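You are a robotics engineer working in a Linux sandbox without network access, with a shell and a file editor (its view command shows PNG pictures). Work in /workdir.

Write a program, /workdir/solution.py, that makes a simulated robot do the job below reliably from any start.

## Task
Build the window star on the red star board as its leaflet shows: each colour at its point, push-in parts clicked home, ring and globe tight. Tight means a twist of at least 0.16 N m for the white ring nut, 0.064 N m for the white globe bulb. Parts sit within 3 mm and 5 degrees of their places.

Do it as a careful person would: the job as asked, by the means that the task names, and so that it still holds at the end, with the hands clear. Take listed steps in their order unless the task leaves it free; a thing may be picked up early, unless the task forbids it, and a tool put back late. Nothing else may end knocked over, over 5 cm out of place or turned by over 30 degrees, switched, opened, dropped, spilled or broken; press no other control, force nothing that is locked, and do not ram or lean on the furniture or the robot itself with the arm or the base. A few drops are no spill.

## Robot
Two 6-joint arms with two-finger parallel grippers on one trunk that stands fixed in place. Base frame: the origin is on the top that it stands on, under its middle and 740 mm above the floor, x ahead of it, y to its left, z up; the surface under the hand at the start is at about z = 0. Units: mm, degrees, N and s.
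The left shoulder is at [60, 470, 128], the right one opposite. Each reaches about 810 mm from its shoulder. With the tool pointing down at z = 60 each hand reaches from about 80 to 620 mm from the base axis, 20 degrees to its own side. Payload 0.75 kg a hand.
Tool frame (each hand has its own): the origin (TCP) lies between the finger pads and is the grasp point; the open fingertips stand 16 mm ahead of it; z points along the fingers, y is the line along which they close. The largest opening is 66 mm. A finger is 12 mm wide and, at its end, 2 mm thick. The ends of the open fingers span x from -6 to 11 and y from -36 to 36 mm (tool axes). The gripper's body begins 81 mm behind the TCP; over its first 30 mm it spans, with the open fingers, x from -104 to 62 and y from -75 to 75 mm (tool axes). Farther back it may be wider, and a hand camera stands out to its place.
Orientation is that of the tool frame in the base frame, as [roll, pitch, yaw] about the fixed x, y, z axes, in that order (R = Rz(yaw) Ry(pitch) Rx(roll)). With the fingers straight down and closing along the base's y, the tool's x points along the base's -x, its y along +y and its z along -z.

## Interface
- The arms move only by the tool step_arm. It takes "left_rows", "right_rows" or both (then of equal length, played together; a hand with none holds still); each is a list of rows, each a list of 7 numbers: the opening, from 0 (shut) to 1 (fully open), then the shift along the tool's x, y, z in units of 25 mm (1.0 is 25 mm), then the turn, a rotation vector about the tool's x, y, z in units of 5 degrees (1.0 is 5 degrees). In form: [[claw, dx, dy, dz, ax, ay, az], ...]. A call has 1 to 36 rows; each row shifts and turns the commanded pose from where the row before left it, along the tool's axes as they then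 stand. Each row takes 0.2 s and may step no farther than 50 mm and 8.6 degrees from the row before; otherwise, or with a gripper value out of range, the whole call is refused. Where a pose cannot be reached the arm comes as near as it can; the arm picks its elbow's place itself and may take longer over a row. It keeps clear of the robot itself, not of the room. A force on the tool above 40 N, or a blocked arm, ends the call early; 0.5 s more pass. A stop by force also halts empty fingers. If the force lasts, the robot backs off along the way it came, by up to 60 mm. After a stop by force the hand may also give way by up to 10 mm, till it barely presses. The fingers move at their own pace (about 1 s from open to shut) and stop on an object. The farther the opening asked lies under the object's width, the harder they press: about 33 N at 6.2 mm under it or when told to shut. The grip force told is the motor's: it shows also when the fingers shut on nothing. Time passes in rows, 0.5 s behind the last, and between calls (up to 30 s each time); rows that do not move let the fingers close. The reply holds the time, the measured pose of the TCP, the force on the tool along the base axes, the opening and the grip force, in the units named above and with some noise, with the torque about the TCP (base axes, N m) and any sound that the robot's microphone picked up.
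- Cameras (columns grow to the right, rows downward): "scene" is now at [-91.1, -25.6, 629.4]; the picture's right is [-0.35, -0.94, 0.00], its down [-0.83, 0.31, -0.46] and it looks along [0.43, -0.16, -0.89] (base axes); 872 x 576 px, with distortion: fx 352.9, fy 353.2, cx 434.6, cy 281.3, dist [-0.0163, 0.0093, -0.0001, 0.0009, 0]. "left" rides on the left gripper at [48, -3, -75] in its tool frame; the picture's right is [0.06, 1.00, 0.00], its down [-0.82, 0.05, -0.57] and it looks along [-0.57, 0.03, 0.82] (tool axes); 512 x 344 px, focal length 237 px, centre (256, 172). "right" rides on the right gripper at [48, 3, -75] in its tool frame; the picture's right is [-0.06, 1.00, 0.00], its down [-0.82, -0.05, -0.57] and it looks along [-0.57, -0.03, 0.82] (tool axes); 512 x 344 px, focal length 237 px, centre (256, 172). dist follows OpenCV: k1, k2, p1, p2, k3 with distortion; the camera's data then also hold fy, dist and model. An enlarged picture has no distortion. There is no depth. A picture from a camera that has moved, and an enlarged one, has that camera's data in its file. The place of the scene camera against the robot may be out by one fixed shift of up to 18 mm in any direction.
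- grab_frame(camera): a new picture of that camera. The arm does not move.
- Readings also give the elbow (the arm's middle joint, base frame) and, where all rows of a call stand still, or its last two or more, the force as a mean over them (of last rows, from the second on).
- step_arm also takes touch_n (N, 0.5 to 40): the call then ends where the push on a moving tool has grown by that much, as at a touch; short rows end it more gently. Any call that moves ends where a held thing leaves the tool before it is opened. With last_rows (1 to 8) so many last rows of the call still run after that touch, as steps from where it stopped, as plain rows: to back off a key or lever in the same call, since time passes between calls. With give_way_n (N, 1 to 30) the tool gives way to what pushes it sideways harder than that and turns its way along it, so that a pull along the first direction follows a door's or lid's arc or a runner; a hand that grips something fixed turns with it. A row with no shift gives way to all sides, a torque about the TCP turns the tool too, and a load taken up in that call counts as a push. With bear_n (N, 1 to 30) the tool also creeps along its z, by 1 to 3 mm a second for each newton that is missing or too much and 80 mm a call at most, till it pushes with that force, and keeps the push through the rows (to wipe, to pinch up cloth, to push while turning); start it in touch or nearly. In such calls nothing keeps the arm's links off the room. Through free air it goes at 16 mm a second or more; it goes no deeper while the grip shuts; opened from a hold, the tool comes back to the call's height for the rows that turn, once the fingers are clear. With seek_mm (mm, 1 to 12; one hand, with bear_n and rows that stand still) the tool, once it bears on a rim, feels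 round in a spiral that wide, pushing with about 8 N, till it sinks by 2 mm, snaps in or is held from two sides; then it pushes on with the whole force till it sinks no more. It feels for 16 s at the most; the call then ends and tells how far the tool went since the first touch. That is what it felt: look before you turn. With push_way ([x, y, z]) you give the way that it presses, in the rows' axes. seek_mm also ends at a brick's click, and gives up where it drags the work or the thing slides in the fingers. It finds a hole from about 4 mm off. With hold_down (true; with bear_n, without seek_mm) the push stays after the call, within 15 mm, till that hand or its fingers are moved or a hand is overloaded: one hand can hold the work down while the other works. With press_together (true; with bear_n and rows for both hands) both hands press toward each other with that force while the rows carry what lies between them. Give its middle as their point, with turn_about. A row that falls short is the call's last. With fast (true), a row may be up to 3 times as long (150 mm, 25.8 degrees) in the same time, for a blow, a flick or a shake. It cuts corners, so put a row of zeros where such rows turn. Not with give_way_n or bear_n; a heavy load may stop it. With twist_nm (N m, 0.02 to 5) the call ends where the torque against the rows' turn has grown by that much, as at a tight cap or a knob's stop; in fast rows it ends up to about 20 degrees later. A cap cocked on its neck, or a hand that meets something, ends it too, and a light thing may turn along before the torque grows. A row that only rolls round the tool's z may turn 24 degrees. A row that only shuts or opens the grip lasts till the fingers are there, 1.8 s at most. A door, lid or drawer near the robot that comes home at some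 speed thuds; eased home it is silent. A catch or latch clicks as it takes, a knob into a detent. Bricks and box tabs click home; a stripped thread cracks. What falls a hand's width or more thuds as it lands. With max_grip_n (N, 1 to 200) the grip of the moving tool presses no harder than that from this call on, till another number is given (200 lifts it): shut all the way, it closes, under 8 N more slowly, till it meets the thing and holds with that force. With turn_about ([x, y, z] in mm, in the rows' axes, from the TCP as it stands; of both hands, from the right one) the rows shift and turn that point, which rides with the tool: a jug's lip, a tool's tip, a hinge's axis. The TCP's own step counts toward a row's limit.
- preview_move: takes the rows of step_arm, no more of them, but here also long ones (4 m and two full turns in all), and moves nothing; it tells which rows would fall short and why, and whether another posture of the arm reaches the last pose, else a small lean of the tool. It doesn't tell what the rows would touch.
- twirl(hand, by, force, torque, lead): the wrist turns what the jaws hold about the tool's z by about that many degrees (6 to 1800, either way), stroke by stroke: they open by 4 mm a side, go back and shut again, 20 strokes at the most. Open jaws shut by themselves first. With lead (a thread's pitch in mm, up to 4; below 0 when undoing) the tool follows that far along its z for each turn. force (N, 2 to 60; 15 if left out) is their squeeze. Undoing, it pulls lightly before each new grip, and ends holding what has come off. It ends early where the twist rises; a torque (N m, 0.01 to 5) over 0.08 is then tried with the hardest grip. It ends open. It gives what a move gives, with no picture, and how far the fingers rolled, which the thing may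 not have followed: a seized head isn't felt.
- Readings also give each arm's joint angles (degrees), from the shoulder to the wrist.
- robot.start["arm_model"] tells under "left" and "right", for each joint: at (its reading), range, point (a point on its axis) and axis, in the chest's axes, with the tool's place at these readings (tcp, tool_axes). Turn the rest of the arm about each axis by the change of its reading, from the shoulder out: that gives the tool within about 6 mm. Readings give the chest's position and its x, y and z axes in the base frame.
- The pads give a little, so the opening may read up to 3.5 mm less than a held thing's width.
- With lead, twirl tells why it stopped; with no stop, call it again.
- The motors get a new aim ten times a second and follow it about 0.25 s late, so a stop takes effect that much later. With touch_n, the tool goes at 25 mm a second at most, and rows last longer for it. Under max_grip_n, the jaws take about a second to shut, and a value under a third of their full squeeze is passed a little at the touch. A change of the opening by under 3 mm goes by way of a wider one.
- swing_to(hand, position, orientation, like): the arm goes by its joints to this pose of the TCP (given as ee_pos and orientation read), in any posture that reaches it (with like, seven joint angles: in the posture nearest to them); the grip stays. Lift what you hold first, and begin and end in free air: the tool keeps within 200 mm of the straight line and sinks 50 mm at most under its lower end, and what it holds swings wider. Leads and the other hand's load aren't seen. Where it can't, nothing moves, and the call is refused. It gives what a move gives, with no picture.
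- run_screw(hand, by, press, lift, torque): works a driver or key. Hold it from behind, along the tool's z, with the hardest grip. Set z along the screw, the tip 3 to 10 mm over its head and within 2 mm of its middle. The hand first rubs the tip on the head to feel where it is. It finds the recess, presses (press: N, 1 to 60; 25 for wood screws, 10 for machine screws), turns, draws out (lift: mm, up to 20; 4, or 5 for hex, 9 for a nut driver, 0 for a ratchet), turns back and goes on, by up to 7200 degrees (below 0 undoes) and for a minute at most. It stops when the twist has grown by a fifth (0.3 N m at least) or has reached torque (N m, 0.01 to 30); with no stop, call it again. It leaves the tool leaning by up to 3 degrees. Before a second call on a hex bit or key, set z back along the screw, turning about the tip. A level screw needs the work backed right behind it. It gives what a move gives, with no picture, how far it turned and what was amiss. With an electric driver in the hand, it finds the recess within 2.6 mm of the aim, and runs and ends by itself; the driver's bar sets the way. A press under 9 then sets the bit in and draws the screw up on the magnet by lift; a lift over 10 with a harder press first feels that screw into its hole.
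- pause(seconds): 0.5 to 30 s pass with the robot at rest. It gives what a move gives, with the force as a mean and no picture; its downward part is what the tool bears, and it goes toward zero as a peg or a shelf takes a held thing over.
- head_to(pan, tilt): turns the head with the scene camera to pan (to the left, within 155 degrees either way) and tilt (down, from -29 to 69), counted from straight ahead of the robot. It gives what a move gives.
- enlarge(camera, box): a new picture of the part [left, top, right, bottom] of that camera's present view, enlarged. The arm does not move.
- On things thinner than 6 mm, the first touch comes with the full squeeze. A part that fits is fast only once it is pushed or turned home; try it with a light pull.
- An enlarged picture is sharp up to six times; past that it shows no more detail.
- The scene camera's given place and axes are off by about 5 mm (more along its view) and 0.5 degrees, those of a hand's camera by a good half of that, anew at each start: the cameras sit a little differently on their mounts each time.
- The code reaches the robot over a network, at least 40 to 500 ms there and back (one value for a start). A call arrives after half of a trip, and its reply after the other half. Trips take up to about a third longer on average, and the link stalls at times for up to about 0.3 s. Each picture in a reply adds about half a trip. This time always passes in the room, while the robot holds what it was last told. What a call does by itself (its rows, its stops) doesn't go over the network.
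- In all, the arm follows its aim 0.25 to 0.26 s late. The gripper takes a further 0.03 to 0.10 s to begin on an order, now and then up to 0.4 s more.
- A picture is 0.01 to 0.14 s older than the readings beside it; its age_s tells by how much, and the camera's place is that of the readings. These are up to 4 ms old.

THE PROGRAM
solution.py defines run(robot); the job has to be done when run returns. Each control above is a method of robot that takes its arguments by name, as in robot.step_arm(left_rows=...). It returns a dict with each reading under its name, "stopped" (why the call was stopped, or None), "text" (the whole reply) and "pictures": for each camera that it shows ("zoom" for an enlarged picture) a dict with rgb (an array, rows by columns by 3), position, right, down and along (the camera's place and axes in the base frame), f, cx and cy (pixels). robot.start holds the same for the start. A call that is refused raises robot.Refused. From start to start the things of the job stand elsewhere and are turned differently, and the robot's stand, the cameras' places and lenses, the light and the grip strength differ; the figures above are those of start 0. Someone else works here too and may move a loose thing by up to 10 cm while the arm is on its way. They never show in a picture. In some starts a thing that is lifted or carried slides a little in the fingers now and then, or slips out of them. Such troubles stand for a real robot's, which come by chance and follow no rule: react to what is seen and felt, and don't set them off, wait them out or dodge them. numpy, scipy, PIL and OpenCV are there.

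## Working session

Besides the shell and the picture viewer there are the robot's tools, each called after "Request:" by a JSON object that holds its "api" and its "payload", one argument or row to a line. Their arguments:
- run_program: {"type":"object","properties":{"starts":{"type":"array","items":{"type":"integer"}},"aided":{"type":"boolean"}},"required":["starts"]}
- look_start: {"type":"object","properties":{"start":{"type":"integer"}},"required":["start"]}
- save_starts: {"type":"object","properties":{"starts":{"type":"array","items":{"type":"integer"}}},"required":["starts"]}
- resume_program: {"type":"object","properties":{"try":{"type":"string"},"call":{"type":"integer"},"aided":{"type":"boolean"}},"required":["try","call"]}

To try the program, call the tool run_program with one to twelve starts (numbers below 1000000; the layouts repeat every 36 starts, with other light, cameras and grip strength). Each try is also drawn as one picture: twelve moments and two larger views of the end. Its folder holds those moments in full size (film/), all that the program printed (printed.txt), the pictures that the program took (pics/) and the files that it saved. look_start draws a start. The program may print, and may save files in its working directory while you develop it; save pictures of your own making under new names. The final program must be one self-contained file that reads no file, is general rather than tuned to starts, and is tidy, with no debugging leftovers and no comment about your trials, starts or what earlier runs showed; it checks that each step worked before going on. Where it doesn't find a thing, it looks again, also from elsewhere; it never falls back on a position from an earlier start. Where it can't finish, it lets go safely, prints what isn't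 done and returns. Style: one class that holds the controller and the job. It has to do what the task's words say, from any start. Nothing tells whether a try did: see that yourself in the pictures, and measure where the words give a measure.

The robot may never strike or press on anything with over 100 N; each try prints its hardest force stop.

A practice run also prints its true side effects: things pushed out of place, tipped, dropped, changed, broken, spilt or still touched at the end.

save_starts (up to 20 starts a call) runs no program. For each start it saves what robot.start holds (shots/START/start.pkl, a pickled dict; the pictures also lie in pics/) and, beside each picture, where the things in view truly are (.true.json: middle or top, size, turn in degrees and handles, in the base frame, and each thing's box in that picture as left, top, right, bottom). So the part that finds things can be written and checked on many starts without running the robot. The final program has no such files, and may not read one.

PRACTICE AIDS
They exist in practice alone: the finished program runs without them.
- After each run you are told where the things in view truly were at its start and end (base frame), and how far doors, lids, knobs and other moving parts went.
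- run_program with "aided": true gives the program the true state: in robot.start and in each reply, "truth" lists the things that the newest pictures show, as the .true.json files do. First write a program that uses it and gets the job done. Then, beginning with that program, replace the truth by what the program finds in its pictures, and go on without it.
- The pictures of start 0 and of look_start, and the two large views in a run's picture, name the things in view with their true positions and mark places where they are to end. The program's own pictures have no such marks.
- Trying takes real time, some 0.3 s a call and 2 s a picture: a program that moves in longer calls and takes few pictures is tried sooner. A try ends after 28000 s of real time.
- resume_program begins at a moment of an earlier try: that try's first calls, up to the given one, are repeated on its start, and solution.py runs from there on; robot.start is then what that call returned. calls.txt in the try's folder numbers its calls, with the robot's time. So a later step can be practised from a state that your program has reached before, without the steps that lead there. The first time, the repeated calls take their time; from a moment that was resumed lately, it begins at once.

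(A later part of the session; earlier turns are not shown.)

```bash
cd /workdir && cat src/g_control.py
```

```text
# ---------------------------------------------------------------- the job


class Trouble(Exception):
    """A step did not work out."""


class StarBuilder:
    """The controller and the job."""

    def __init__(self, robot):
        self.robot = robot
        self.reading = robot.start
        self.arms = {hand: new_arm(robot.start, hand) for hand in SIDE}
        self.balance = {camera: np.ones(3) for camera in ("scene", *SIDE)}
        self.overview = None
        self.scene_fix = np.eye(4)
        self.bench = self.board = None
        self.parts = []
        self.failed = []
        self.last_seen = None
        self.heard = Counter()

    # ------------------------------------------------------------ moving

    def call(self, control, **arguments):
        try:
            reply = getattr(self.robot, control)(**arguments)
        except self.robot.Refused as refusal:
            raise Trouble(str(refusal)) from refusal
        self.heard.update(re.findall("[a-z]+", str(reply.get("heard") or "")))
        if "clock" in reply:
            self.reading = reply
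            for hand, arm in self.arms.items():
                arm["read"] = read_pose(reply, hand)
        D.call(self, control, arguments, reply)  #dev
        return reply

    def joints(self, hand):
        return backward(self.arms[hand], self.arms[hand]["read"])

    def tool(self, hand):
        return tool_at(self.arms[hand], self.joints(hand))

    def width(self, hand):
        return self.reading[f"{hand}_gripper_width"]

    def torques(self, hand):
        """What the joints up to the elbow put out beyond holding the arm."""
        arm = self.arms[hand]
        return -levers(arm, self.joints(hand), -Z * arm["hand"]) @ self.reading[f"{hand}_wrist_force"]

    def load(self, hand):
        """How hard the tool bears down, going by the shoulder and the elbow beyond their friction."""
        lengths = np.maximum(levers(self.arms[hand], self.joints(hand), 0 * X)[1:3] @ -Z, 0.15)
        return ((self.torques(hand)[1:3] - [SHOULDER_DRAG, ELBOW_DRAG]) / lengths - [0, 1]).max()

    def follow(self, hand, path, pace, free=True, rest=0, **options):
        """Drives the joints through a list of readings at up to `pace` mm a row.

        Each joint is aimed ahead by its friction. `free` says that the move ends in free air,
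        where the slack of the joints can be measured anew.
        """
        arm, last = self.arms[hand], self.joints(hand)
        aims = [arm["aim"]]
        for joints in path:
            arm["lead"] = np.clip(arm["lead"] + (joints - last) / 0.1, -1, 1)
            start, end, last = aims[-1], forward(arm, joints + arm["slack"] + arm["lead"] * FRICTION), joints
            step = step_between(start, end)
            count = math.ceil(max(np.linalg.norm(step[:3]) / pace, np.linalg.norm(step[3:]) / 8.4, 1))
            aims += [moved(start, step * (k + 1) / count) for k in range(count)]
        aims += aims[-1:] * rest
        for first in range(0, len(aims) - 1, 36):
            part = aims[first:first + 37]
            steps = [inverse(start) @ end for start, end in zip(part, part[1:])]
            rows = [np.r_[arm["opening"] / FULL_OPENING, step[:3, 3] / 25, turn_of(step) / 5].tolist() for step in steps]
            stopped = self.call("step_arm", **{f"{hand}_rows": rows}, **options)["stopped"]
            if stopped:
                self.forget_aim(hand)
                raise Trouble(stopped)
        arm["aim"] = aims[-1]
        if free and self.load(hand) < 4:
            self.learn_slack(hand, last)

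    def learn_slack(self, hand, wanted):
        arm = self.arms[hand]
        arm["slack"] = np.clip(arm["slack"] + wanted - self.joints(hand), USUAL_SLACK - 2, USUAL_SLACK + 2)
        self.forget_aim(hand)

    def forget_aim(self, hand):
        """Reckons the aim anew from where the arm rests."""
        arm = self.arms[hand]
        arm["aim"] = forward(arm, self.joints(hand) + arm["slack"] + arm["lead"] * FRICTION)

    def ease(self, hand):
        """Takes the push off where the tool stands."""
        arm = self.arms[hand]
        arm["lead"] = np.zeros(6)
        for _ in range(3):
            joints, ahead = self.joints(hand), backward(arm, arm["aim"]) - self.joints(hand)
            ahead[1:3] = (arm["slack"] + self.torques(hand) / STIFFNESS)[1:3]
            arm["aim"] = forward(arm, joints + ahead)
            self.follow(hand, [joints], 15, free=False)
            if self.load(hand) < 0.5:
                return

    def move(self, hand, goal, pace=20, **options):
        """Moves the tool along a straight line."""
        start = self.tool(hand)
        step = step_between(start, goal)
        count = math.ceil(max(np.linalg.norm(step[:3]) / (0.8 * pace), np.linalg.norm(step[3:]) / 7, 1))
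        path = [joints_for(self.arms[hand], moved(start, step * (k + 1) / count)) for k in range(count)]
        if any(joints is None for joints in path):
            raise Trouble("out of reach")
        self.follow(hand, path, pace, **options)

    def swing(self, hand, stops):
        """Moves the joints evenly from posture to posture."""
        arm, path = self.arms[hand], [self.joints(hand)]
        for stop in stops:
            poses = [forward(arm, joints) for joints in np.linspace(path[-1], stop, 9)]
            steps = np.array([step_between(first, second) for first, second in zip(poses, poses[1:])])
            rows = max(np.linalg.norm(steps[:, :3], axis=1).max() / 4.5, np.linalg.norm(steps[:, 3:], axis=1).max())
            path += list(np.linspace(path[-1], stop, math.ceil(rows - 0.01) + 1)[1:])
        self.follow(hand, path[1:], 48, rest=1)

    def roll(self, hand, degrees, pace, rest=0, **options):
        """Turns the last joint alone; tells whether a twist stopped it."""
        arm, count = self.arms[hand], max(math.ceil(abs(degrees) / pace), 1)
        rows = [[arm["opening"] / FULL_OPENING, 0, 0, 0, 0, 0, angle / 5] for angle in [degrees / count] * count + [0] * rest]
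        stopped = self.call("step_arm", **{f"{hand}_rows": rows}, **options)["stopped"]
        arm["aim"] = arm["read"] if stopped else arm["aim"] @ pose_of(0 * X, turn(Z * degrees))
        return bool(stopped)

    def room(self, without=None):
        """All that the hands have to keep clear of."""
        balls = [balls_of(part["kind"], part["pose"]) for part in self.parts if part is not without]
        posts = [(0, 0, 55, 700)]
        for arm in self.arms.values():
            x, y, _ = arm["shoulder"] + arm["errors"][9:12]
            posts += [(x, y, 106, 10), (x, y, 68, 80), (x, y, 50, 150)]
        edge = [carry(self.bench, [LEAFLET_FOOT, LEAFLET_END, 0] + turn(Y * LEAFLET_LEAN) @ Z * up) for up in range(0, 310, 15)]
        studs = [carry(self.board, pin + Z * 30) for pin in (*PINS, 0 * X)]
        balls += [(*point, 7) for point in edge + studs] + [(*carry(self.board, (-40, y, 30)), 3) for y in (14, -14)]
        deck = self.board[2, 3] + (STAR_TOP if self.part_on(STAR_STEP) else BOARD_TOP)
        return {"bench": self.bench, "deck": deck, "posts": posts, "balls": np.vstack(balls), "failed": self.failed}

    def travel(self, hand, goal):
        """Takes the tool, and what it holds, to a pose by a clear way."""
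        arm, joints = self.arms[hand], joints_for(self.arms[hand], goal)
        if joints is None:
            raise Trouble("out of reach")
        part = arm["part"]
        load = None if part is None else balls_of(part["kind"], arm["held"])
        self.swing(hand, route(self.room(part), arm, self.joints(hand), joints, max(self.width(hand), arm["opening"]), load))

    def grip(self, hand, opening, squeeze=200):
        self.arms[hand]["opening"] = float(np.clip(opening, 0, FULL_OPENING))
        rows = [[self.arms[hand]["opening"] / FULL_OPENING, 0, 0, 0, 0, 0, 0]]
        self.call("step_arm", **{f"{hand}_rows": rows}, max_grip_n=squeeze)

    def lower(self, hand, goal, point, tolerance, rounds=3, run_in=7):
        """Brings the tool down in short steps, steering a point that rides with it onto its place.

        The joints stick when they change direction, so they are kept going one way. It ends early
        where the tool is held up.
        """
        def miss():
            return carry(goal, point) - carry(self.tool(hand), point)

        for attempt in range(rounds):
            if attempt or -miss()[2] < run_in + 5:
                self.move(hand, shifted(goal, Z * (run_in + 11)))
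            self.move(hand, shifted(goal, Z * run_in), 8, rest=1)
            for height in (*range(run_in - 2, 4, -2), 3.4, 2, 0.8, -0.2):
                if self.load(hand) > 4 or -miss()[2] > height + 11:
                    D.note('  HELD UP', miss(), self.load(hand))  #dev
                    return
                self.move(hand, shifted(self.tool(hand), miss() + Z * height), rest=1)
                D.note('  lower', miss(), self.load(hand))  #dev
                if height <= 2 and np.linalg.norm(miss()[:2]) < tolerance + 0.2 * attempt:
                    return

    # ------------------------------------------------------------ looking

    def zoom(self, camera, view, centre, radius):
        """An enlarged picture of a ball round a point."""
        size = np.array(view["rgb"].shape[1::-1])
        pixels = project(view, centre + radius * np.r_[view["pose"][:3, :2].T, -view["pose"][:3, :2].T])
        half = size / 2 * np.clip((np.ptp(pixels, axis=0) / size).max(), 1 / 6, 1)
        middle = np.clip(project(view, centre), half, size - half)
        box = [round(value) for value in (*(middle - half), *(middle + half))]
        return self.call("enlarge", camera=camera, box=box)["pictures"]["zoom"]

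    def turn_head(self, pan, tilt):
        self.call("head_to", pan=pan, tilt=tilt)
        self.overview = self.call("grab_frame", camera="scene")["pictures"]["scene"]

    def scene_view(self, centre, radius):
        wide = make_view(self.overview, self.scene_fix @ picture_pose(self.overview))
        picture = self.zoom("scene", wide, centre, radius)
        return make_view(picture, self.scene_fix @ picture_pose(picture), self.balance["scene"])

    def hand_view(self, hand, centre=None, radius=None):
        """A picture from a hand's camera, enlarged round a point if one is given."""
        arm = self.arms[hand]
        if centre is None:
            picture = self.call("grab_frame", camera=hand)["pictures"][hand]
        else:
            wide = make_view(arm["picture"], self.tool(hand) @ true_mount(arm))
            picture = self.zoom(hand, wide, centre, radius)
        arm["read"] = shifted(picture_pose(picture), -arm["camera_shift"]) @ inverse(arm["mount"])
        view = make_view(picture, self.tool(hand) @ true_mount(arm), self.balance[hand])
        view["cover"] = finger_cover(view, self.tool(hand), self.width(hand))
        return view

    def rebalance(self, camera, view):
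        gains = white_balance(view["rgb"])
        if gains is not None:
            self.balance[camera] = self.balance[camera] * gains
            view.update(rgb=view["rgb"] * gains.astype(np.float32), maps={})

    def find_board(self):
        """Finds the board, and levels the scene camera by it."""
        if self.board is not None: return  #dev
        self.turn_head(-15, 52)
        view = make_view(self.overview, picture_pose(self.overview))
        self.rebalance("scene", view)
        patches = blobs(cv2.morphologyEx(colour_map(view, "board"), cv2.MORPH_CLOSE, np.ones((3, 3))) > 0.5, 300)
        for patch in patches[:3]:
            centre = on_level(view, patch, BOARD_TOP).mean(axis=0)
            close = self.scene_view(centre, 170)
            self.rebalance("scene", close)
            found = max((fit([close], BOARD, pose_of(centre - Z * BOARD_TOP, turn(Z * yaw)), [20, 20, 20, 1, 1, 15],
                             [8, 6, 4, 2, 1, 1]) for yaw in (0, -20, 20)), key=lambda found: found["count"])
            if found["share"] < 0.5:
                continue
            views = [close] + [self.scene_view(carry(found["pose"], Y * side), 190) for side in (300, -300)]
            found = fit(views, BOARD_AND_MAT, found["pose"], [20, 20, 20, 1, 1, 3], [4, 2, 1, 1, 0.6, 0.6])
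            self.bench = self.board = pose_of(found["pose"][:3, 3] * [1, 1, 0], turn(Z * bearing(found["pose"][:3, 0])))
            self.scene_fix, self.last_seen = self.board @ inverse(found["pose"]), self.board[:3, 3]
            self.arms["right"]["wall"] = carry(self.bench, (-350, WALL, 0))[1]
            D.note('board', found["pose"][:3, 3], turn_of(found["pose"]), found["share"])  #dev
            return
        raise Trouble("the star board is not in sight")

    def follow_board(self):
        """Looks whether the board has been shifted or lifted, and goes on from where it lies now."""
        star = self.part_on(STAR_STEP)
        shape, pose = (SHAPES["star"], star["pose"]) if star else (BOARD, self.board)
        view = self.scene_view(pose[:3, 3], 150)
        found = fit_widely(view, shape, pose, [10, 10, 10, 3, 3, 5], 30)
        change = found["pose"] @ inverse(pose)
        D.note('follow', step_between(pose, found["pose"]), found["share"], np.linalg.norm(carry(found["pose"], PINS) - carry(pose, PINS), axis=1).max()); D.dump('follow_star', view, pose=found["pose"], shape=shape)  #dev
        if found["share"] > 0.65 and np.linalg.norm(carry(found["pose"], PINS) - carry(pose, PINS), axis=1).max() > 6:
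            self.board = change @ self.board
            for part in self.parts:
                part["pose"] = change @ part["pose"] if part["placed"] else part["pose"]

    def sight_board(self, hand, view, reach=0):
        """Where this hand's camera sees the board, which may seem up to `reach` off; None if it does not."""
        arm, doubt = self.arms[hand], np.array([3, 3, 3, 0.7, 0.7, 0.7])
        found = fit([view], BOARD, self.board, doubt, [2, 1, 0.6, 0.6])
        if reach:
            found = fit_widely(view, BOARD, self.board, 6 * doubt, reach)
        D.note('sight', step_between(self.board, found["pose"]), found["share"], found["count"])  #dev
        if found["share"] < 0.65 or found["count"] < 30:
            return None
        seen = inverse(view["pose"]) @ found["pose"]
        arm["sightings"].append({"joints": self.joints(hand), "seen": seen, "target": self.board,
                                 "weight": weight_of(found, [0.4, 0.4, 0.4, 0.15, 0.15, 0.15])})
        for _ in range(2):
            calibrate(arm)
        view["pose"] = self.tool(hand) @ true_mount(arm)
        return view["pose"] @ seen

    def sight_fingers(self, hand, view):
        """Measures where the camera sits on the hand."""
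        arm = self.arms[hand]
        inside = dict(view, pose=true_mount(arm), cover=0 * view["cover"])
        found = fit([inside], finger_drawing(self.width(hand)), np.eye(4), [3, 3, 3, 0.3, 0.3, 0.3], [3, 2, 1, 0.5, 0.4])
        D.note('fingers', step_between(np.eye(4), found["pose"]), found["share"])  #dev
        if found["share"] > 0.6:
            arm["sightings"].append({"joints": None, "seen": inverse(inside["pose"]) @ found["pose"], "target": np.eye(4),
                                     "weight": weight_of(found, [0.2, 0.2, 0.2, 0.2, 0.2, 0.2])})
            calibrate(arm)
            view["pose"] = self.tool(hand) @ true_mount(arm)
            view["cover"] = finger_cover(view, self.tool(hand), self.width(hand))

    def calibrate_arm(self, hand):
        """Looks at the board from several sides."""
        arm = self.arms[hand]
        outward = bearing(self.board[:3, 3] - arm["shoulder"])
        beyond = max(np.linalg.norm((self.board[:3, 3] - arm["shoulder"])[:2]) - 500, 0)
        stands, seen = ((0, 150, 0, 0), (20, 125, 5, -70), (-30, 110, 0, 70), (130, 125, 20, 0)), 0
        for back, height, tilt, roll in 2 * stands:
            position = self.board[:3, 3] - heading(outward) * (back + 0.35 * beyond) + Z * height
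            rotation = turn(Z * outward) @ turn(Y * -(tilt + 0.14 * beyond)) @ DOWN @ turn(Z * roll)
            self.travel(hand, pose_of(position, rotation))
            view = self.hand_view(hand)
            self.rebalance(hand, view)
            self.sight_fingers(hand, view)
            seen += self.sight_board(hand, view, 75) is not None
            if seen == len(stands):
                return
        if seen < 2:
            arm.update(sightings=[], errors=0 * arm["errors"])
            raise Trouble(f"the {hand} hand's camera does not make out the board")

    def park(self, hand):
        """Takes an arm out of the head camera's sight and out of the other arm's way."""
        arm = self.arms[hand]
        goal = pose_of(arm["shoulder"] + [190, 0, 200], DOWN)
        if self.board is None:
            self.swing(hand, [joints_for(arm, goal)])
        elif np.abs(step_between(self.tool(hand), goal)).max() > 25:
            self.travel(hand, goal)

    def use(self, hand):
        self.park("left" if hand == "right" else "right")
        if not self.arms[hand]["sightings"]:
            self.calibrate_arm(hand)

    def loose(self, kind):
        return [part for part in self.parts if part["kind"] == kind and not part["placed"]]

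    def doubts(self, part):
        """How often a grip has failed at this part's place."""
        return sum(np.linalg.norm(carry(tool, PINCH) - part["pose"][:3, 3]) < 18 for tool in self.failed)

    def survey(self):
        """Looks the bench over with the head camera until all loose parts are accounted for."""
        for hand in self.arms:
            self.park(hand)
        self.parts = [part for part in self.parts if part["placed"]]
        wanted = Counter(place["kind"] for place in STEPS) - Counter(part["kind"] for part in self.parts)
        room, found, shift = self.room(), [], 25 * heading(140 * len(self.failed)) * bool(self.failed)
        for tile, radius in [((10, 290, 20), 240), *((tile, 140) for tile in TILES), ((0, 0, 20), 300)]:
            sure = [part for part in found if part["merit"] > 0.88]
            kinds = [kind for kind in wanted - Counter(part["kind"] for part in sure) if (kind == "star") == (radius > 200)]
            if kinds:
                view = self.scene_view(carry(self.bench, tile) + shift, radius)
                D.dump('tile', view)  #dev
                seen = find_parts(room, view, kinds, self.parts + sure)
                for part in seen:
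                    part["merit"] -= 0.1 * max(self.doubts(part) - 1, 0)
                found = distinct(found + seen)
        for part in found:
            wanted[part["kind"]] -= 1
            if wanted[part["kind"]] >= 0 or part["merit"] > 0.88:
                self.parts.append(part)
        D.parts(self)  #dev

    def look_round(self, kind, point, distance, radius):
        """Looks for a part round a point with the nearer hand's camera; returns it, or None."""
        hand = "right" if point[1] < 60 else "left"
        tool = plan_look(self.room(), self.arms[hand], point, distance)
        if tool is None:
            return None
        self.use(hand)
        self.arms[hand]["opening"] = FULL_OPENING
        self.travel(hand, tool)
        view = self.hand_view(hand, point, radius)
        seen = find_parts(self.room(), view, [kind], [part for part in self.parts if part["placed"] or part["kind"] != kind])
        D.note('round', kind, point, [(round(p["merit"], 2), p["pose"][:3, 3], D.err(kind, p["pose"])) for p in seen]); D.dump('round_' + kind, view, pose=seen[0]["pose"] if seen else pose_of(point))  #dev
        return max(seen, key=lambda part: part["merit"] - np.linalg.norm(part["pose"][:3, 3] - point) / 200, default=None)

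    def search(self, kind, last_seen):
        """Looks for a part with the head camera, then with the hands' cameras."""
        self.survey()
        self.follow_board()
        if any(part["merit"] > 0.65 and self.doubts(part) < 3 for part in self.loose(kind)):
            return
        points = [carry(self.bench, (x, y, 20)) for x in (100, -50, -200) for y in range(-480, 400, 165)]
        for point in [last_seen, *sorted(points, key=lambda point: np.linalg.norm(point - last_seen))]:
            part = self.look_round(kind, point * [1, 1, 0] + Z * 25, 270, 125)
            if part and part["merit"] > 0.7:
                self.parts = [other for other in self.parts
                              if other["placed"] or not overlap(part, other, 20 if other["kind"] == kind else 12)] + [part]
                if self.doubts(part) < 3 or part["merit"] > 0.88:
                    return
```

```bash
cd /workdir && cat src/h_job.py
```

```text
    # ------------------------------------------------------------ taking and placing

    def close_view(self, hand, kind, centre, margin):
        """A hand's picture that a part fills."""
        shape = SHAPES[kind]
        if kind == "star":
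            return self.hand_view(hand)
        return self.hand_view(hand, centre, max(shape["high"], shape["radius"]) + margin)

    def look_at(self, hand, part):
        """Measures a part from close by; returns (merit, pose)."""
        kind = part["kind"]
        view = self.close_view(hand, kind, part["pose"][:3, 3], 20)
        score, pose = max((refit(view, kind, pose) for pose in (part["pose"], *part["others"])), key=lambda found: found[0])
        D.note('look', kind, step_between(part["pose"], pose), score, D.err(kind, pose)); D.dump('look_' + kind, view, pose=pose, prior=part["pose"])  #dev
        return score, pose

    def reach_round(self, hand, tool, run_in):
        """Lowers the open fingers to a pose, or onto the bench just above it, and shuts them lightly; returns how far off they are."""
        def miss():
            return carry(tool, hold["pinch"]) - carry(self.tool(hand), hold["pinch"])

        hold = self.arms[hand]["hold"]
        self.move(hand, shifted(tool, Z * (run_in + 7)))
        self.lower(hand, tool, hold["pinch"], 1.0, 1, run_in)
        for _ in range(3):
            if -miss()[2] > 9:
                raise Trouble("the fingers do not get down to the part")
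            if not -2.2 < -miss()[2] < 0.9 and self.load(hand) < 4:
                self.move(hand, shifted(self.tool(hand), miss()), rest=1)
                D.note('  last', miss(), self.load(hand))  #dev
        if self.load(hand) > 2:
            self.ease(hand)
        self.grip(hand, 0, 8)
        return miss()

    def grasp(self, hand, part, tool):
        """Takes hold of a part from the hover over it."""
        arm, hold = self.arms[hand], self.arms[hand]["hold"]
        tight = min(clearance(self.room(part), shifted(tool, Z * 9), finger_boxes(hold["opening"]))) < 5
        run_in = 19 if tight else 7
        if np.linalg.norm(step_between(self.tool(hand), hover_over(tool))[:2]) > 5:
            self.move(hand, hover_over(tool))
        if abs(self.reach_round(hand, tool, run_in) @ unit(np.cross(tool[:3, 1], Z))) > min(2 + hold["width"] / 10, 4):
            D.note('  REGRASP', step_between(tool, self.tool(hand)))  #dev
            self.grip(hand, hold["opening"])
            self.reach_round(hand, shifted(tool, Z * 0.8), run_in)
        for _ in range(2):
            if self.width(hand) > hold["width"] + 5:
                self.grip(hand, hold["opening"])
                self.move(hand, shifted(self.tool(hand), Z * 3), rest=1)
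                self.grip(hand, 0, 8)
        held = inverse(self.tool(hand)) @ part["pose"]
        arm["held"] = shifted(held, -Y * carry(inverse(self.tool(hand)) @ tool, hold["pinch"])[1])
        self.grip(hand, 0)
        D.note('grip', self.width(hand), step_between(inverse(tool) @ part["pose"], arm["held"]), D.err(part["kind"], part["pose"]))  #dev
        if not 0.6 * hold["width"] < self.width(hand) < hold["width"] + 6:
            raise Trouble("the fingers did not close on the part")

    def take(self, plan):
        """Picks a part up; returns False instead if it lies so that another grip is called for."""
        hand, part, grip = plan["hand"], plan["part"], plan["grip"]
        arm, planned = self.arms[hand], part["pose"]
        arm.update(hold=plan["hold"], opening=plan["hold"]["opening"])
        self.failed.append(planned @ grip)
        self.travel(hand, hover_over(planned @ grip))
        score, pose = self.look_at(hand, part)
        if score < 0.5:
            raise Trouble("the part is not where it was")
        part.update(pose=pose, others=[], merit=1.0)
        as_planned = not differ(part["kind"], planned, pose)
        if as_planned:
            self.grasp(hand, part, pose @ grip)
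            arm["part"] = part
            self.move(hand, shifted(self.tool(hand), Z * 40))
        self.failed.pop()
        return as_planned

    def measure_held(self, hand, view):
        """Finds how the part sits in the fingers, where it may have slid or turned."""
        arm = self.arms[hand]
        kind = arm["part"]["kind"]
        inside = dict(view, pose=true_mount(arm), cover=view["cover"] * (kind == "star"))
        found = fit_held(inside, kind, arm["held"])
        D.note('held', step_between(arm["held"], found["pose"]), found["share"], D.err(kind, self.tool(hand) @ found["pose"])); D.dump('held_' + kind, inside, pose=found["pose"], prior=arm["held"])  #dev
        if found["share"] < 0.2:
            raise Trouble("the part cannot be made out in the fingers")
        arm["held"] = found["pose"]

    def sight_place(self, hand, place, put):
        """Measures the held part and its place with the same camera; returns how far the place seems shifted."""
        arm, kind = self.arms[hand], place["kind"]
        hover = shifted(put, Z * (place["entry"] + 22))
        if place["socket"] is None:
            self.travel(hand, hover)
            view, seat, board = self.hand_view(hand), place["poses"][0][:3, 3], None
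            if kind != "star":
                cover_up(view, SHAPES[kind], self.tool(hand) @ arm["held"], 4)
                board = self.sight_board(hand, view)
                view = self.close_view(hand, kind, (self.tool(hand) @ arm["held"])[:3, 3], 12)
            self.measure_held(hand, view)
            return np.zeros(3) if board is None else carry(board, seat) - carry(self.board, seat)
        shape, centre = place["socket"][0], carry(self.board, place["socket"][1])
        self.travel(hand, plan_peek(self.room(arm["part"]), arm, hover, centre + shape["edges"][0]))
        view = self.close_view(hand, kind, 0.75 * (self.tool(hand) @ arm["held"])[:3, 3] + 0.25 * centre, 17)
        self.measure_held(hand, view)
        cover_up(view, SHAPES[kind], self.tool(hand) @ arm["held"])
        found = max((fit([view], shape, pose_of(centre + shift), [2, 2, 0.5, 0.5, 0.5, 0.1], [1, 0.6, 0.4, 0.25, 0.2], pose_of(centre))
                     for shift in (0 * X, *(2 * heading(angle) for angle in range(0, 360, 60)))),
                    key=lambda found: found["count"])
        D.note('mouth', found["pose"][:3, 3] - centre, found["share"], found["count"]); D.dump('mouth_' + kind, view, pose=found["pose"], shape=shape)  #dev
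        return found["pose"][:3, 3] - centre if found["count"] > 25 else np.zeros(3)

    def press(self, hand, goal, tip, entry, force):
        """Slides the held part down until it clicks or withstands a force; returns its height above the goal.

        Where the part resists, the joints are aimed so that the push goes straight down. On the rim of
        its place it is pushed more lightly and rocked a little.
        """
        def height():
            return (carry(self.tool(hand), tip) - carry(goal, tip))[2]

        arm, push, rocking, clicks = self.arms[hand], 0.0, 0.0, self.heard["snap"]
        for count in range(50):
            before = height()
            stride = 5 if 8 < before < entry - 5 else 2.5
            joints = joints_for(arm, shifted(goal, rocking * heading(110 * count) + Z * (before - stride)))
            self.follow(hand, [joints + give(arm, joints) * push], 48, free=False)
            load, on_rim, rocking = self.load(hand), height() > np.clip(entry - 3, 5.5, 11), 0.0
            D.note('  push', push, carry(self.tool(hand), tip) - carry(goal, tip), load, D.near(arm["part"]["kind"], goal @ arm["held"]) if arm["part"] else '')  #dev
            if self.heard["snap"] > clicks or height() < -9:
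                break
            moving = before - height() > 0.8
            if load < 1.5 and (height() > entry or not moving):
                self.learn_slack(hand, joints + give(arm, joints) * push)
                push = 0.0
            elif moving:
                push = min(push, max(load - 1, 0))
            elif load > (min(1.5 * force, 11) if on_rim else force):
                break
            else:
                push, rocking = push + (2 if push < 6 else 4), 1.2 * on_rim
        return height()

    def let_go(self, hand):
        """Opens the fingers as far as there is room, and lifts them clear."""
        arm = self.arms[hand]
        self.ease(hand)
        if arm["part"]:
            arm["part"]["pose"], arm["part"] = self.tool(hand) @ arm["held"], None
        self.grip(hand, arm["opening"] or max(arm["hold"]["opening"], self.width(hand) + 8))
        if self.width(hand) < arm["opening"] - 3:
            D.note('  WEDGED', self.width(hand), arm["opening"])  #dev
            self.grip(hand, self.width(hand) - 3)
        self.move(hand, hover_over(self.tool(hand)))

    def insert(self, hand, place, put):
        """Sets the held part on its place, pushes it home, lets go and looks whether it stays."""
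        arm, kind, entry = self.arms[hand], place["kind"], place["entry"]
        part, planned = arm["part"], arm["held"]
        for attempt in range(6):
            shift = self.sight_place(hand, place, put) + math.sqrt(max(attempt - 1, 0)) * heading(137 * (attempt + len(self.failed)))
            seats = [shifted(self.board @ pose, shift) for pose in place["poses"]]
            if differ(kind, planned, arm["held"]):
                put, planned = plan_put(self.room(part), arm, seats, entry + 22)[1], arm["held"]
                if put is None:
                    break
                continue
            seat = seated(kind, put @ arm["held"], seats)
            goal, clicks = seat @ inverse(arm["held"]), self.heard["snap"]
            tip = carry(arm["held"], Z * (0 if kind == "fuse" else SHAPES[kind]["low"]))
            self.lower(hand, shifted(goal, Z * (entry + 2)), tip, 0.6)
            height = self.press(hand, goal, tip, entry, place["force"])
            D.note('PRESSED', kind, attempt, height, self.heard["snap"] - clicks)  #dev
            clicked = self.heard["snap"] > clicks
            if clicked or height < 5:
                part.update(placed=True, place=place, turned=0.0)
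                self.let_go(hand)
                part["pose"] = seat
                if not clicked and self.look_at(hand, part)[0] < 0.3:
                    part["placed"] = False
                    raise Trouble("the part did not stay on its place")
                return
            self.ease(hand)
            self.move(hand, shifted(self.tool(hand), Z * (entry + 15 - height)))
        self.failed += [put] * (put is not None)
        raise Trouble("the part does not go home")

    def set_down(self, hand, put, goal):
        """Puts the held part down on the bench."""
        arm, kind = self.arms[hand], self.arms[hand]["part"]["kind"]
        self.travel(hand, shifted(put, Z * 25))
        tool = seated(kind, put @ arm["held"], [goal]) @ inverse(arm["held"])
        self.lower(hand, shifted(tool, Z * 4), PINCH, 2.0, 1)
        self.press(hand, tool, PINCH, 2, 2.5)
        self.let_go(hand)

    def put_aside(self, hand):
        arm = self.arms[hand]
        room = self.room(arm["part"])
        _, put, goal = plan_put(room, arm, [pose for pose, _ in stopovers(room, arm["part"]["kind"])], 25)
        if put is None:
            put = pose_of(stopovers(room, "nut")[0][0][:3, 3], DOWN)
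            lowest = min(carry(put @ arm["held"], SHAPES[arm["part"]["kind"]]["hull"])[:, 2].min(), put[2, 3] - 16)
            put = shifted(put, Z * (put[2, 3] - 6 - lowest))
            goal = put @ arm["held"]
        self.set_down(hand, put, goal)

    def clicks_owed(self):
        """How many of the parts that clicked home have been heard to pop loose again."""
        pushed_in = sum(part["placed"] and part["place"]["force"] == FIRM for part in self.parts)
        return pushed_in - self.heard["snap"] + self.heard["pop"]

    def press_again(self, places):
        """Pushes on the parts at these places for as long as a click is owed."""
        for part in filter(None, map(self.part_on, places)):
            plan = self.plan_move(part, part["pose"], [part["pose"]], 25) if self.clicks_owed() > 0 else NO_PLAN
            if plan is not NO_PLAN:
                hand, tool = plan["hand"], part["pose"] @ plan["grip"]
                D.note('AGAIN', part["kind"], self.clicks_owed())  #dev
                self.use(hand)
                self.arms[hand].update(hold=plan["hold"], opening=plan["hold"]["opening"])
                self.travel(hand, hover_over(tool))
                self.grasp(hand, part, tool)
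                self.press(hand, self.tool(hand), PINCH, 0, FIRM)
                self.let_go(hand)

    # ------------------------------------------------------------ screwing

    def tighten(self, hand, twist):
        """Turns on in small steps until the part withstands twice a twist, or the fingers slip; tells whether it is tight."""
        twists = []
        self.grip(hand, 0)
        while len(twists) < 28 and sum(twists[-3:]) < 3 * 2 * twist:
            self.roll(hand, 1.3, 10, rest=3)
            twists.append(self.reading[f"{hand}_moment"][2] - WRIST_DRAG)
        D.note('  tighten', np.array(twists))  #dev
        return len(twists) < 28 or np.mean(twists[-6:]) > 1.2 * twist

    def screw(self, hand, part):
        """Turns a part down its thread, stroke by stroke, until it is tight."""
        arm, hold, place = self.arms[hand], HOLDS[part["kind"]], part["place"]
        self.use(hand)
        for _ in range(9):
            sunk = min(part["turned"] / 360 * PITCH, place["thread"])
            joints = joints_for(arm, pose_of(part["pose"][:3, 3] + Z * (hold["height"] + hold["pinch"][2] - sunk), DOWN))
            tool = tool_at(arm, np.r_[joints[:5], -167 * arm["side"]])
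            arm.update(hold=hold, opening=hold["opening"])
            if np.abs(step_between(self.tool(hand), tool)).max() > 12:
                self.travel(hand, shifted(tool, Z * 30))
            miss = step_between(self.tool(hand), tool)
            if np.linalg.norm(miss[:2]) > 1.4 or abs(miss[2]) > 2.5:
                self.lower(hand, tool, hold["pinch"], 0.7, 2)
            self.ease(hand)
            self.grip(hand, 0, 15)
            if self.width(hand) < 0.8 * hold["width"]:
                part["placed"] = False
                raise Trouble("the part has come off its thread")
            joints = self.joints(hand)
            self.follow(hand, [joints + give(arm, joints) * LIGHT], 15, free=False)
            stopped = self.roll(hand, 304, 10, twist_nm=0.11)
            part["turned"] += (self.joints(hand)[5] - joints[5]) * arm["side"]
            D.note('stroke', stopped, part["turned"], self.width(hand), step_between(tool, self.tool(hand))[:3], D.near(part["kind"], part["pose"]))  #dev
            tight = stopped and self.tighten(hand, place["twist"])
            if tight and part["turned"] / 360 * PITCH > 0.6 * place["thread"]:
                part.update(tight=True, pose=shifted(part["pose"], -Z * place["thread"]))
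                self.grip(hand, hold["opening"])
                self.move(hand, hover_over(self.tool(hand)))
                return
            if tight:
                self.roll(hand, (joints[5] - self.joints(hand)[5]) * arm["side"] - 8, 10)
                part["turned"] = 0.0
            self.ease(hand)
            self.grip(hand, hold["opening"])
            self.roll(hand, (joints[5] - self.joints(hand)[5]) * arm["side"], 23)
        part["placed"] = False
        raise Trouble("the thread does not take")

    # ------------------------------------------------------------ the order of work

    def plan_move(self, part, pose, goals, lift, hold=None):
        """The best way for either hand to take a part from a pose to one of these goals."""
        room, best = self.room(part), NO_PLAN
        for hand, bias in (("right", 0), ("left", 2)):
            if best["cost"] > 6:
                plan = plan_transfer(room, self.arms[hand], part["kind"], hold or HOLDS[part["kind"]], pose, goals, lift)
                best = min(best, dict(plan, cost=plan["cost"] + bias, hand=hand, part=part, rest=None), key=cost_of)
        return best

    def plan_stopover(self, part, onward):
        """The best way to put a part down elsewhere; onward gives the cost of going on from there."""
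        kind, best = part["kind"], NO_PLAN
        holds = [(HOLDS[kind], 4), *((hold, 7) for hold in SPARE_HOLDS.get(kind, ()))]
        for (hold, toll), (pose, rest) in itertools.product(holds, stopovers(self.room(part), kind)):
            plan = self.plan_move(part, part["pose"], [pose], 25, hold) if toll < best["cost"] else NO_PLAN
            if plan["cost"] + toll < best["cost"]:
                best = min(best, dict(plan, cost=plan["cost"] + toll + onward(rest), rest=rest), key=cost_of)
        return best

    def choose(self, place):
        """The best next move towards filling a place: straight there, by a stopover, or by clearing a neighbour away."""
        def distance(other):
            return min(np.linalg.norm(other["pose"][:3, 3] - part["pose"][:3, 3]) for part in parts)

        def straight(part, pose):
            return self.plan_move(part, pose, goals, place["entry"] + 22)

        def trusted(plan):
            return plan["cost"] + (0 if plan is NO_PLAN else 20 * max(0.85 - plan["part"]["merit"], 0) + 2 * self.doubts(plan["part"]))

        goals, best = [self.board @ pose for pose in place["poses"]], NO_PLAN
        parts = sorted(self.loose(place["kind"]), key=lambda part: np.linalg.norm(part["pose"][:3, 3] - goals[0][:3, 3]))
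        for part in parts:
            if trusted(best) > 3:
                best = min(best, straight(part, part["pose"]), key=trusted)
        for part in parts:
            if best["cost"] > 14:
                best = min(best, self.plan_stopover(part, lambda rest: straight(part, rest)["cost"]), key=trusted)
        for other in sorted(self.parts, key=distance):
            if best is NO_PLAN and not other["placed"] and 0 < distance(other) < 80:
                best = self.plan_stopover(other, lambda rest: 0)
        if best is NO_PLAN:
            self.failed += [pose_of(part["pose"][:3, 3]) for part in parts]
            raise Trouble("no hand can get at the part")
        return best

    def advance(self, place):
        """Makes one move towards filling a place."""
        kind = place["kind"]
        if not self.loose(kind):
            raise Trouble("the part is nowhere to be seen")
        plan = self.choose(place)
        hand, part = plan["hand"], plan["part"]
        self.last_seen = part["pose"][:3, 3]
        D.note('PLAN', part["kind"], hand, plan["cost"], part["pose"][:3, 3], 'tilts', *[round(angle_between(a[:3, 2], -Z)) for a in (-part["pose"], part["pose"] @ plan["grip"], plan["put"])], 'open', plan["hold"]["opening"], 'rest', None if plan["rest"] is None else plan["rest"][:3, 3], 'merit', part["merit"], len(part["others"]))  #dev
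        self.use(hand)
        if not self.take(plan):
            return
        if plan["rest"] is not None:
            self.set_down(hand, plan["put"], plan["goal"])
            part["pose"] = plan["rest"]
            return
        clicks = self.heard["snap"]
        self.insert(hand, place, plan["put"])
        if place["force"] == FIRM:
            self.press_again([place, place])
            if self.heard["snap"] == clicks:
                part["placed"] = False
                raise Trouble("the part does not click")

    def free_hands(self):
        """Puts down what is still held, opens the fingers and lifts them clear."""
        for hand, arm in self.arms.items():
            for _ in range(3):
                try:
                    if arm["part"] and not arm["part"]["placed"] and self.width(hand) > 0.25 * arm["hold"]["width"]:
                        self.move(hand, shifted(self.tool(hand), Z * 20))
                        self.put_aside(hand)
                    elif arm["part"]:
                        arm["part"], self.last_seen = None, self.tool(hand)[:3, 3]
                    if self.tool(hand)[2, 3] < 150 and arm["hold"]:
                        self.let_go(hand)
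                    break
                except Trouble as trouble:
                    print(f"While freeing the {hand} hand: {trouble}.")

    def part_on(self, place):
        return next((part for part in self.parts if part["placed"] and part["place"] is place), None)

    def done(self, place):
        part = self.part_on(place)
        return part is not None and (place["twist"] is None or part.get("tight", False))

    def fill(self, place):
        """Works on a place until it is done; after any trouble it looks the bench over and goes on."""
        troubled = False
        for _ in range(16):
            try:
                if troubled and self.part_on(place) is None:
                    self.search(place["kind"], self.last_seen)
                troubled = False
                if self.part_on(place) is None:
                    self.advance(place)
                elif not self.done(place):
                    self.screw("right", self.part_on(place))
                for layer in LAYERS:
                    if place is layer[-1] and self.done(place):
                        self.press_again(layer[::-1])
            except Trouble as trouble:
                print(f"{NAMES[place['kind']]}: {trouble}.")
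                D.note('TROUBLE', place["kind"], trouble)  #dev
                troubled = True
                self.free_hands()
            if self.done(place):
                D.state(self, f'DONE {place["kind"]} {D.near(place["kind"], self.part_on(place)["pose"])}')  #dev
                return
        raise Trouble(f"gave up on the {NAMES[place['kind']]}")

    def build(self):
        try:
            for hand in self.arms:
                self.park(hand)
            self.find_board()
            self.survey()
            for place in STEPS:
                if self.done(place): continue  #dev
                self.fill(place)
        except Trouble as trouble:
            print(f"Stopped: {trouble}.")
        self.free_hands()
        for hand in self.arms:
            try:
                self.park(hand)
            except Trouble as trouble:
                print(f"The {hand} hand could not be parked: {trouble}.")
        missing = Counter(NAMES[place["kind"]] for place in STEPS if not self.done(place))
        missing += Counter({"part that popped loose": self.clicks_owed()})
        print("Not done: " + ", ".join(f"{count} {name}" for name, count in missing.items()) if missing else "The star is built.")
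        D.note('END', dict(missing), dict(self.heard))  #dev


def run(robot):
    StarBuilder(robot).build()
```

```bash
cd /workdir && cat exp/devtail.py; cat exp/none.py; cat exp/drop.py; cat exp/sumlog.py; cat exp/lg.sh
```

```text
import pickle, time, re, os
np.set_printoptions(precision=2, suppress=True, linewidth=200)
class Abort(Exception): pass
class D:
    troubles=0; max_troubles=8; max_clock=2000
    f=None; seen=[]; n=0; clock=0; log=[]; truth={}; t0=time.time(); b=None
    @staticmethod
    def note(*a):
        if D.f is None: D.f=open('log.txt','a',buffering=1)
        if a[0]=='TROUBLE': D.troubles+=1
        if a[0] in('PLAN','round','TROUBLE') and (D.troubles>D.max_troubles or D.clock>D.max_clock):
            _print('ABORT',file=D.f); raise Abort('dev cap')
        _print(f'[{D.n} {D.clock:.0f}s]',*[round(float(x),2) if isinstance(x,(float,np.floating)) else x for x in a],file=D.f)
    @staticmethod
    def call(b,name,k,r):
        D.n+=1; D.clock=r.get('clock',D.clock); D.b=b
        for t in r.get('truth') or []: D.truth[(t['name'],t.get('id'))]=t
        D.last_truth=r.get('truth') or getattr(D,'last_truth',[])
        extra={k:v for k,v in r.items() if not k.startswith(('left','right','chest','head')) and k not in('text','clock','truth','pictures','stops so far') and v is not None}
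        if 'clock' in r and (extra or name in('twirl',) or 'bear_n' in k): D.note('  >',name,extra,r['text'].split('clock')[0].strip()[:400])
        with open('calls.pkl','ab') as f:
            pickle.dump((name,k,{a:v for a,v in r.items() if a!='pictures'},{h:(m['errors'],m['slack'],m['lead']) for h,m in b.arms.items()}),f)
    @staticmethod
    def state(b,tag=''):
        d={k:v for k,v in b.__dict__.items() if k not in('robot',)}; d['_steps']=STEPS
        pickle.dump(d,open(f'state{D.n}.pkl','wb')); D.note('STATE',tag)
    @staticmethod
    def kindof(name):
        w=name.split(); return {'globe':'globe','push-in':w[0]}.get(w[1],w[-1])
    @staticmethod
    def true(kind,pose):
        off=D.b.board@pose_of([-373.3,84.7,0]); c=[(carry(off,t['centre']),t) for t in getattr(D,'last_truth',[]) if D.kindof(t['name'])==kind]
        c=[x for x in c if np.linalg.norm(x[0]-pose[:3,3])<45]
        return min(c,key=lambda x:np.linalg.norm(x[0]-pose[:3,3])) if c else None
    @staticmethod
    def err(kind,pose):
        t=D.true(kind,pose); return '' if t is None else f"err {(pose[:3,3]-t[0]).round(1)} tilt {angle_between(Z,pose[:3,2]):.0f}/{t[1]['tilt']}"
    @staticmethod
    def near(kind,pose):
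        t=D.true(kind,pose); return '' if t is None else f"T {[int(x) for x in t[1]['centre']]} {t[1]['tilt']} {t[1]['yaw']:.0f}"
    @staticmethod
    def dump(tag,view,**k):
        v=dict(view,maps={},rgb=cv2.imencode('.jpg',np.clip(view['rgb'],0,255).astype(np.uint8),[1,97])[1],cover=None if view['cover'] is None else cv2.imencode('.png',view['cover'])[1])
        pickle.dump(dict(view=v,board=D.b.board,**k),open(f'v{D.n:04d}_{tag}.pkl','wb'))
    @staticmethod
    def restore(b,path):
        b.__dict__.update(pickle.load(open(path,'rb'))); old=b.__dict__.pop('_steps',[]); [p.update(place=STEPS[[q is p['place'] for q in old].index(True)]) for p in b.parts if 'place' in p]; D.b=b; D.last_truth=b.robot.start.get('truth') or b.reading.get('truth') or []; D.n=int(re.findall(r'state(\d+)',path)[0])
    @staticmethod
    def parts(b):
        D.note('SURVEY',len(b.parts),'; '.join(f"{p['kind']} {p['pose'][:3,3].round().astype(int)} m{p['merit']:.2f} t{angle_between(Z,p['pose'][:3,2]):.0f}{'+'*len(p['others'])}" for p in b.parts if not p['placed']))
        D.state(b,'survey')

import builtins, traceback
_print=builtins.print
def dev_run(robot,body=lambda robot:StarBuilder(robot).build()):
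    global print
    print=lambda *a:D.note('PRINT',*a)
    try: body(robot)
    except Abort: _print('ABORT')
    except Exception: _print(traceback.format_exc()[-600:]); D.note('CRASH',traceback.format_exc())
run=dev_run

class Dropper(StarBuilder):
    def swing(self,hand,stops):
        arm=self.arms[hand]; n=sum(p['placed'] for p in self.parts)
        if arm['part'] and n in self.drops:
            f=self.drops.pop(n); P=[self.joints(hand)]+list(stops)
            L=np.cumsum([0]+[np.abs(b-a)[:3].max()+1e-6 for a,b in zip(P,P[1:])]); t=f*L[-1]
            q=np.array([np.interp(t,L,[p[j] for p in P]) for j in range(6)])
            super().swing(hand,[p for p,l in zip(P[1:],L[1:]) if l<t]+[q])
            D.note('DROP',arm['part']['kind'],self.tool(hand)[:3,3])
            self.grip(hand,self.width(hand)+14); self.grip(hand,0); self.forget_aim(hand)
            raise Trouble('TEST: the held thing left the tool')
        super().swing(hand,stops)
def body(robot):
    b=Dropper(robot); rng=np.random.default_rng(int(abs(robot.start['right_ee_pos'][0]*10+robot.start['left_ee_pos'][1]*1000+robot.start['pictures']['scene']['rgb'].sum())))
    groups=[[0],[1],[2,3,4,5,6],[8],[9,10,11,12,13],[14,15,16,17,18],[19]]
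    b.drops={int(rng.choice(groups[g])):rng.uniform(.1,1) for g in rng.choice(7,3,replace=False,p=np.array([1,1,2,1,2,2,1])/10)}
    D.max_troubles=16; D.max_clock=2300; D.note('DROPS',b.drops); b.build()
def run(robot): dev_run(robot,body)
import sys,re
# usage: sumlog.py RUN starts...  -> only steps that were not clean
run=sys.argv[1]
for s in sys.argv[2:]:
    out=[]; cur=[]; 
    for l in open(f'/workdir/runs/{run}_start{s}/log.txt'):
        m=re.match(r'\[(\d+) (\d+)s\] +(.*)',l)
        if not m: cur.append(l.strip()[:20]); continue
        n,t,r=m.groups(); w=r.split()
        if w[0]=='PLAN': cur.append(f"@{n} {w[1]}({float(w[3]):.0f} t{'/'.join(re.search(r'tilts (\d+) (\d+) (\d+)',r).groups())}{'' if 'rest None' in r else ' >'})")
        elif w[0]=='PRESSED': cur.append(f"p{float(w[3]):.0f}{'!' if w[4]!='0' else ''}")
        elif w[0]=='TROUBLE': cur.append('T:'+('blocked' if 'blocked' in r else 'force' if 'limit' in r else ''.join(w[-3:]).replace(' ','')[:12] if 'left the tool' not in r else 'dropped'))
        elif w[0]=='AGAIN': cur.append('again:'+w[1])
        elif w[0]=='>' and 'heard' in r:
            h=re.search(r"'heard': '([^']*)'",r).group(1)
            if h!='snap' or (cur and cur[-1].startswith('again')): cur.append(f'<{h}@{n}>')
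        elif w[0]=='STATE' and w[1]=='DONE':
            if len(cur)>2: out.append(' '.join(cur))
            cur=[]
        elif w[0]=='END': cur.append(f'END {t}s')
    print(f'{s}:',' | '.join(out+[' '.join(cur)])[:1100])
#!/bin/bash
# lg.sh RUN from to [pattern-to-drop]
awk -v a=$2 -v b=$3 '{n=substr($1,2)+0; if(n>=a&&n<=b)print}' /workdir/runs/$1/log.txt | grep -vE "${4:-lower|STATE|SURVEY|fingers \[|sight}" | sed -E 's/ +/ /g' | cut -c1-${5:-150}
```

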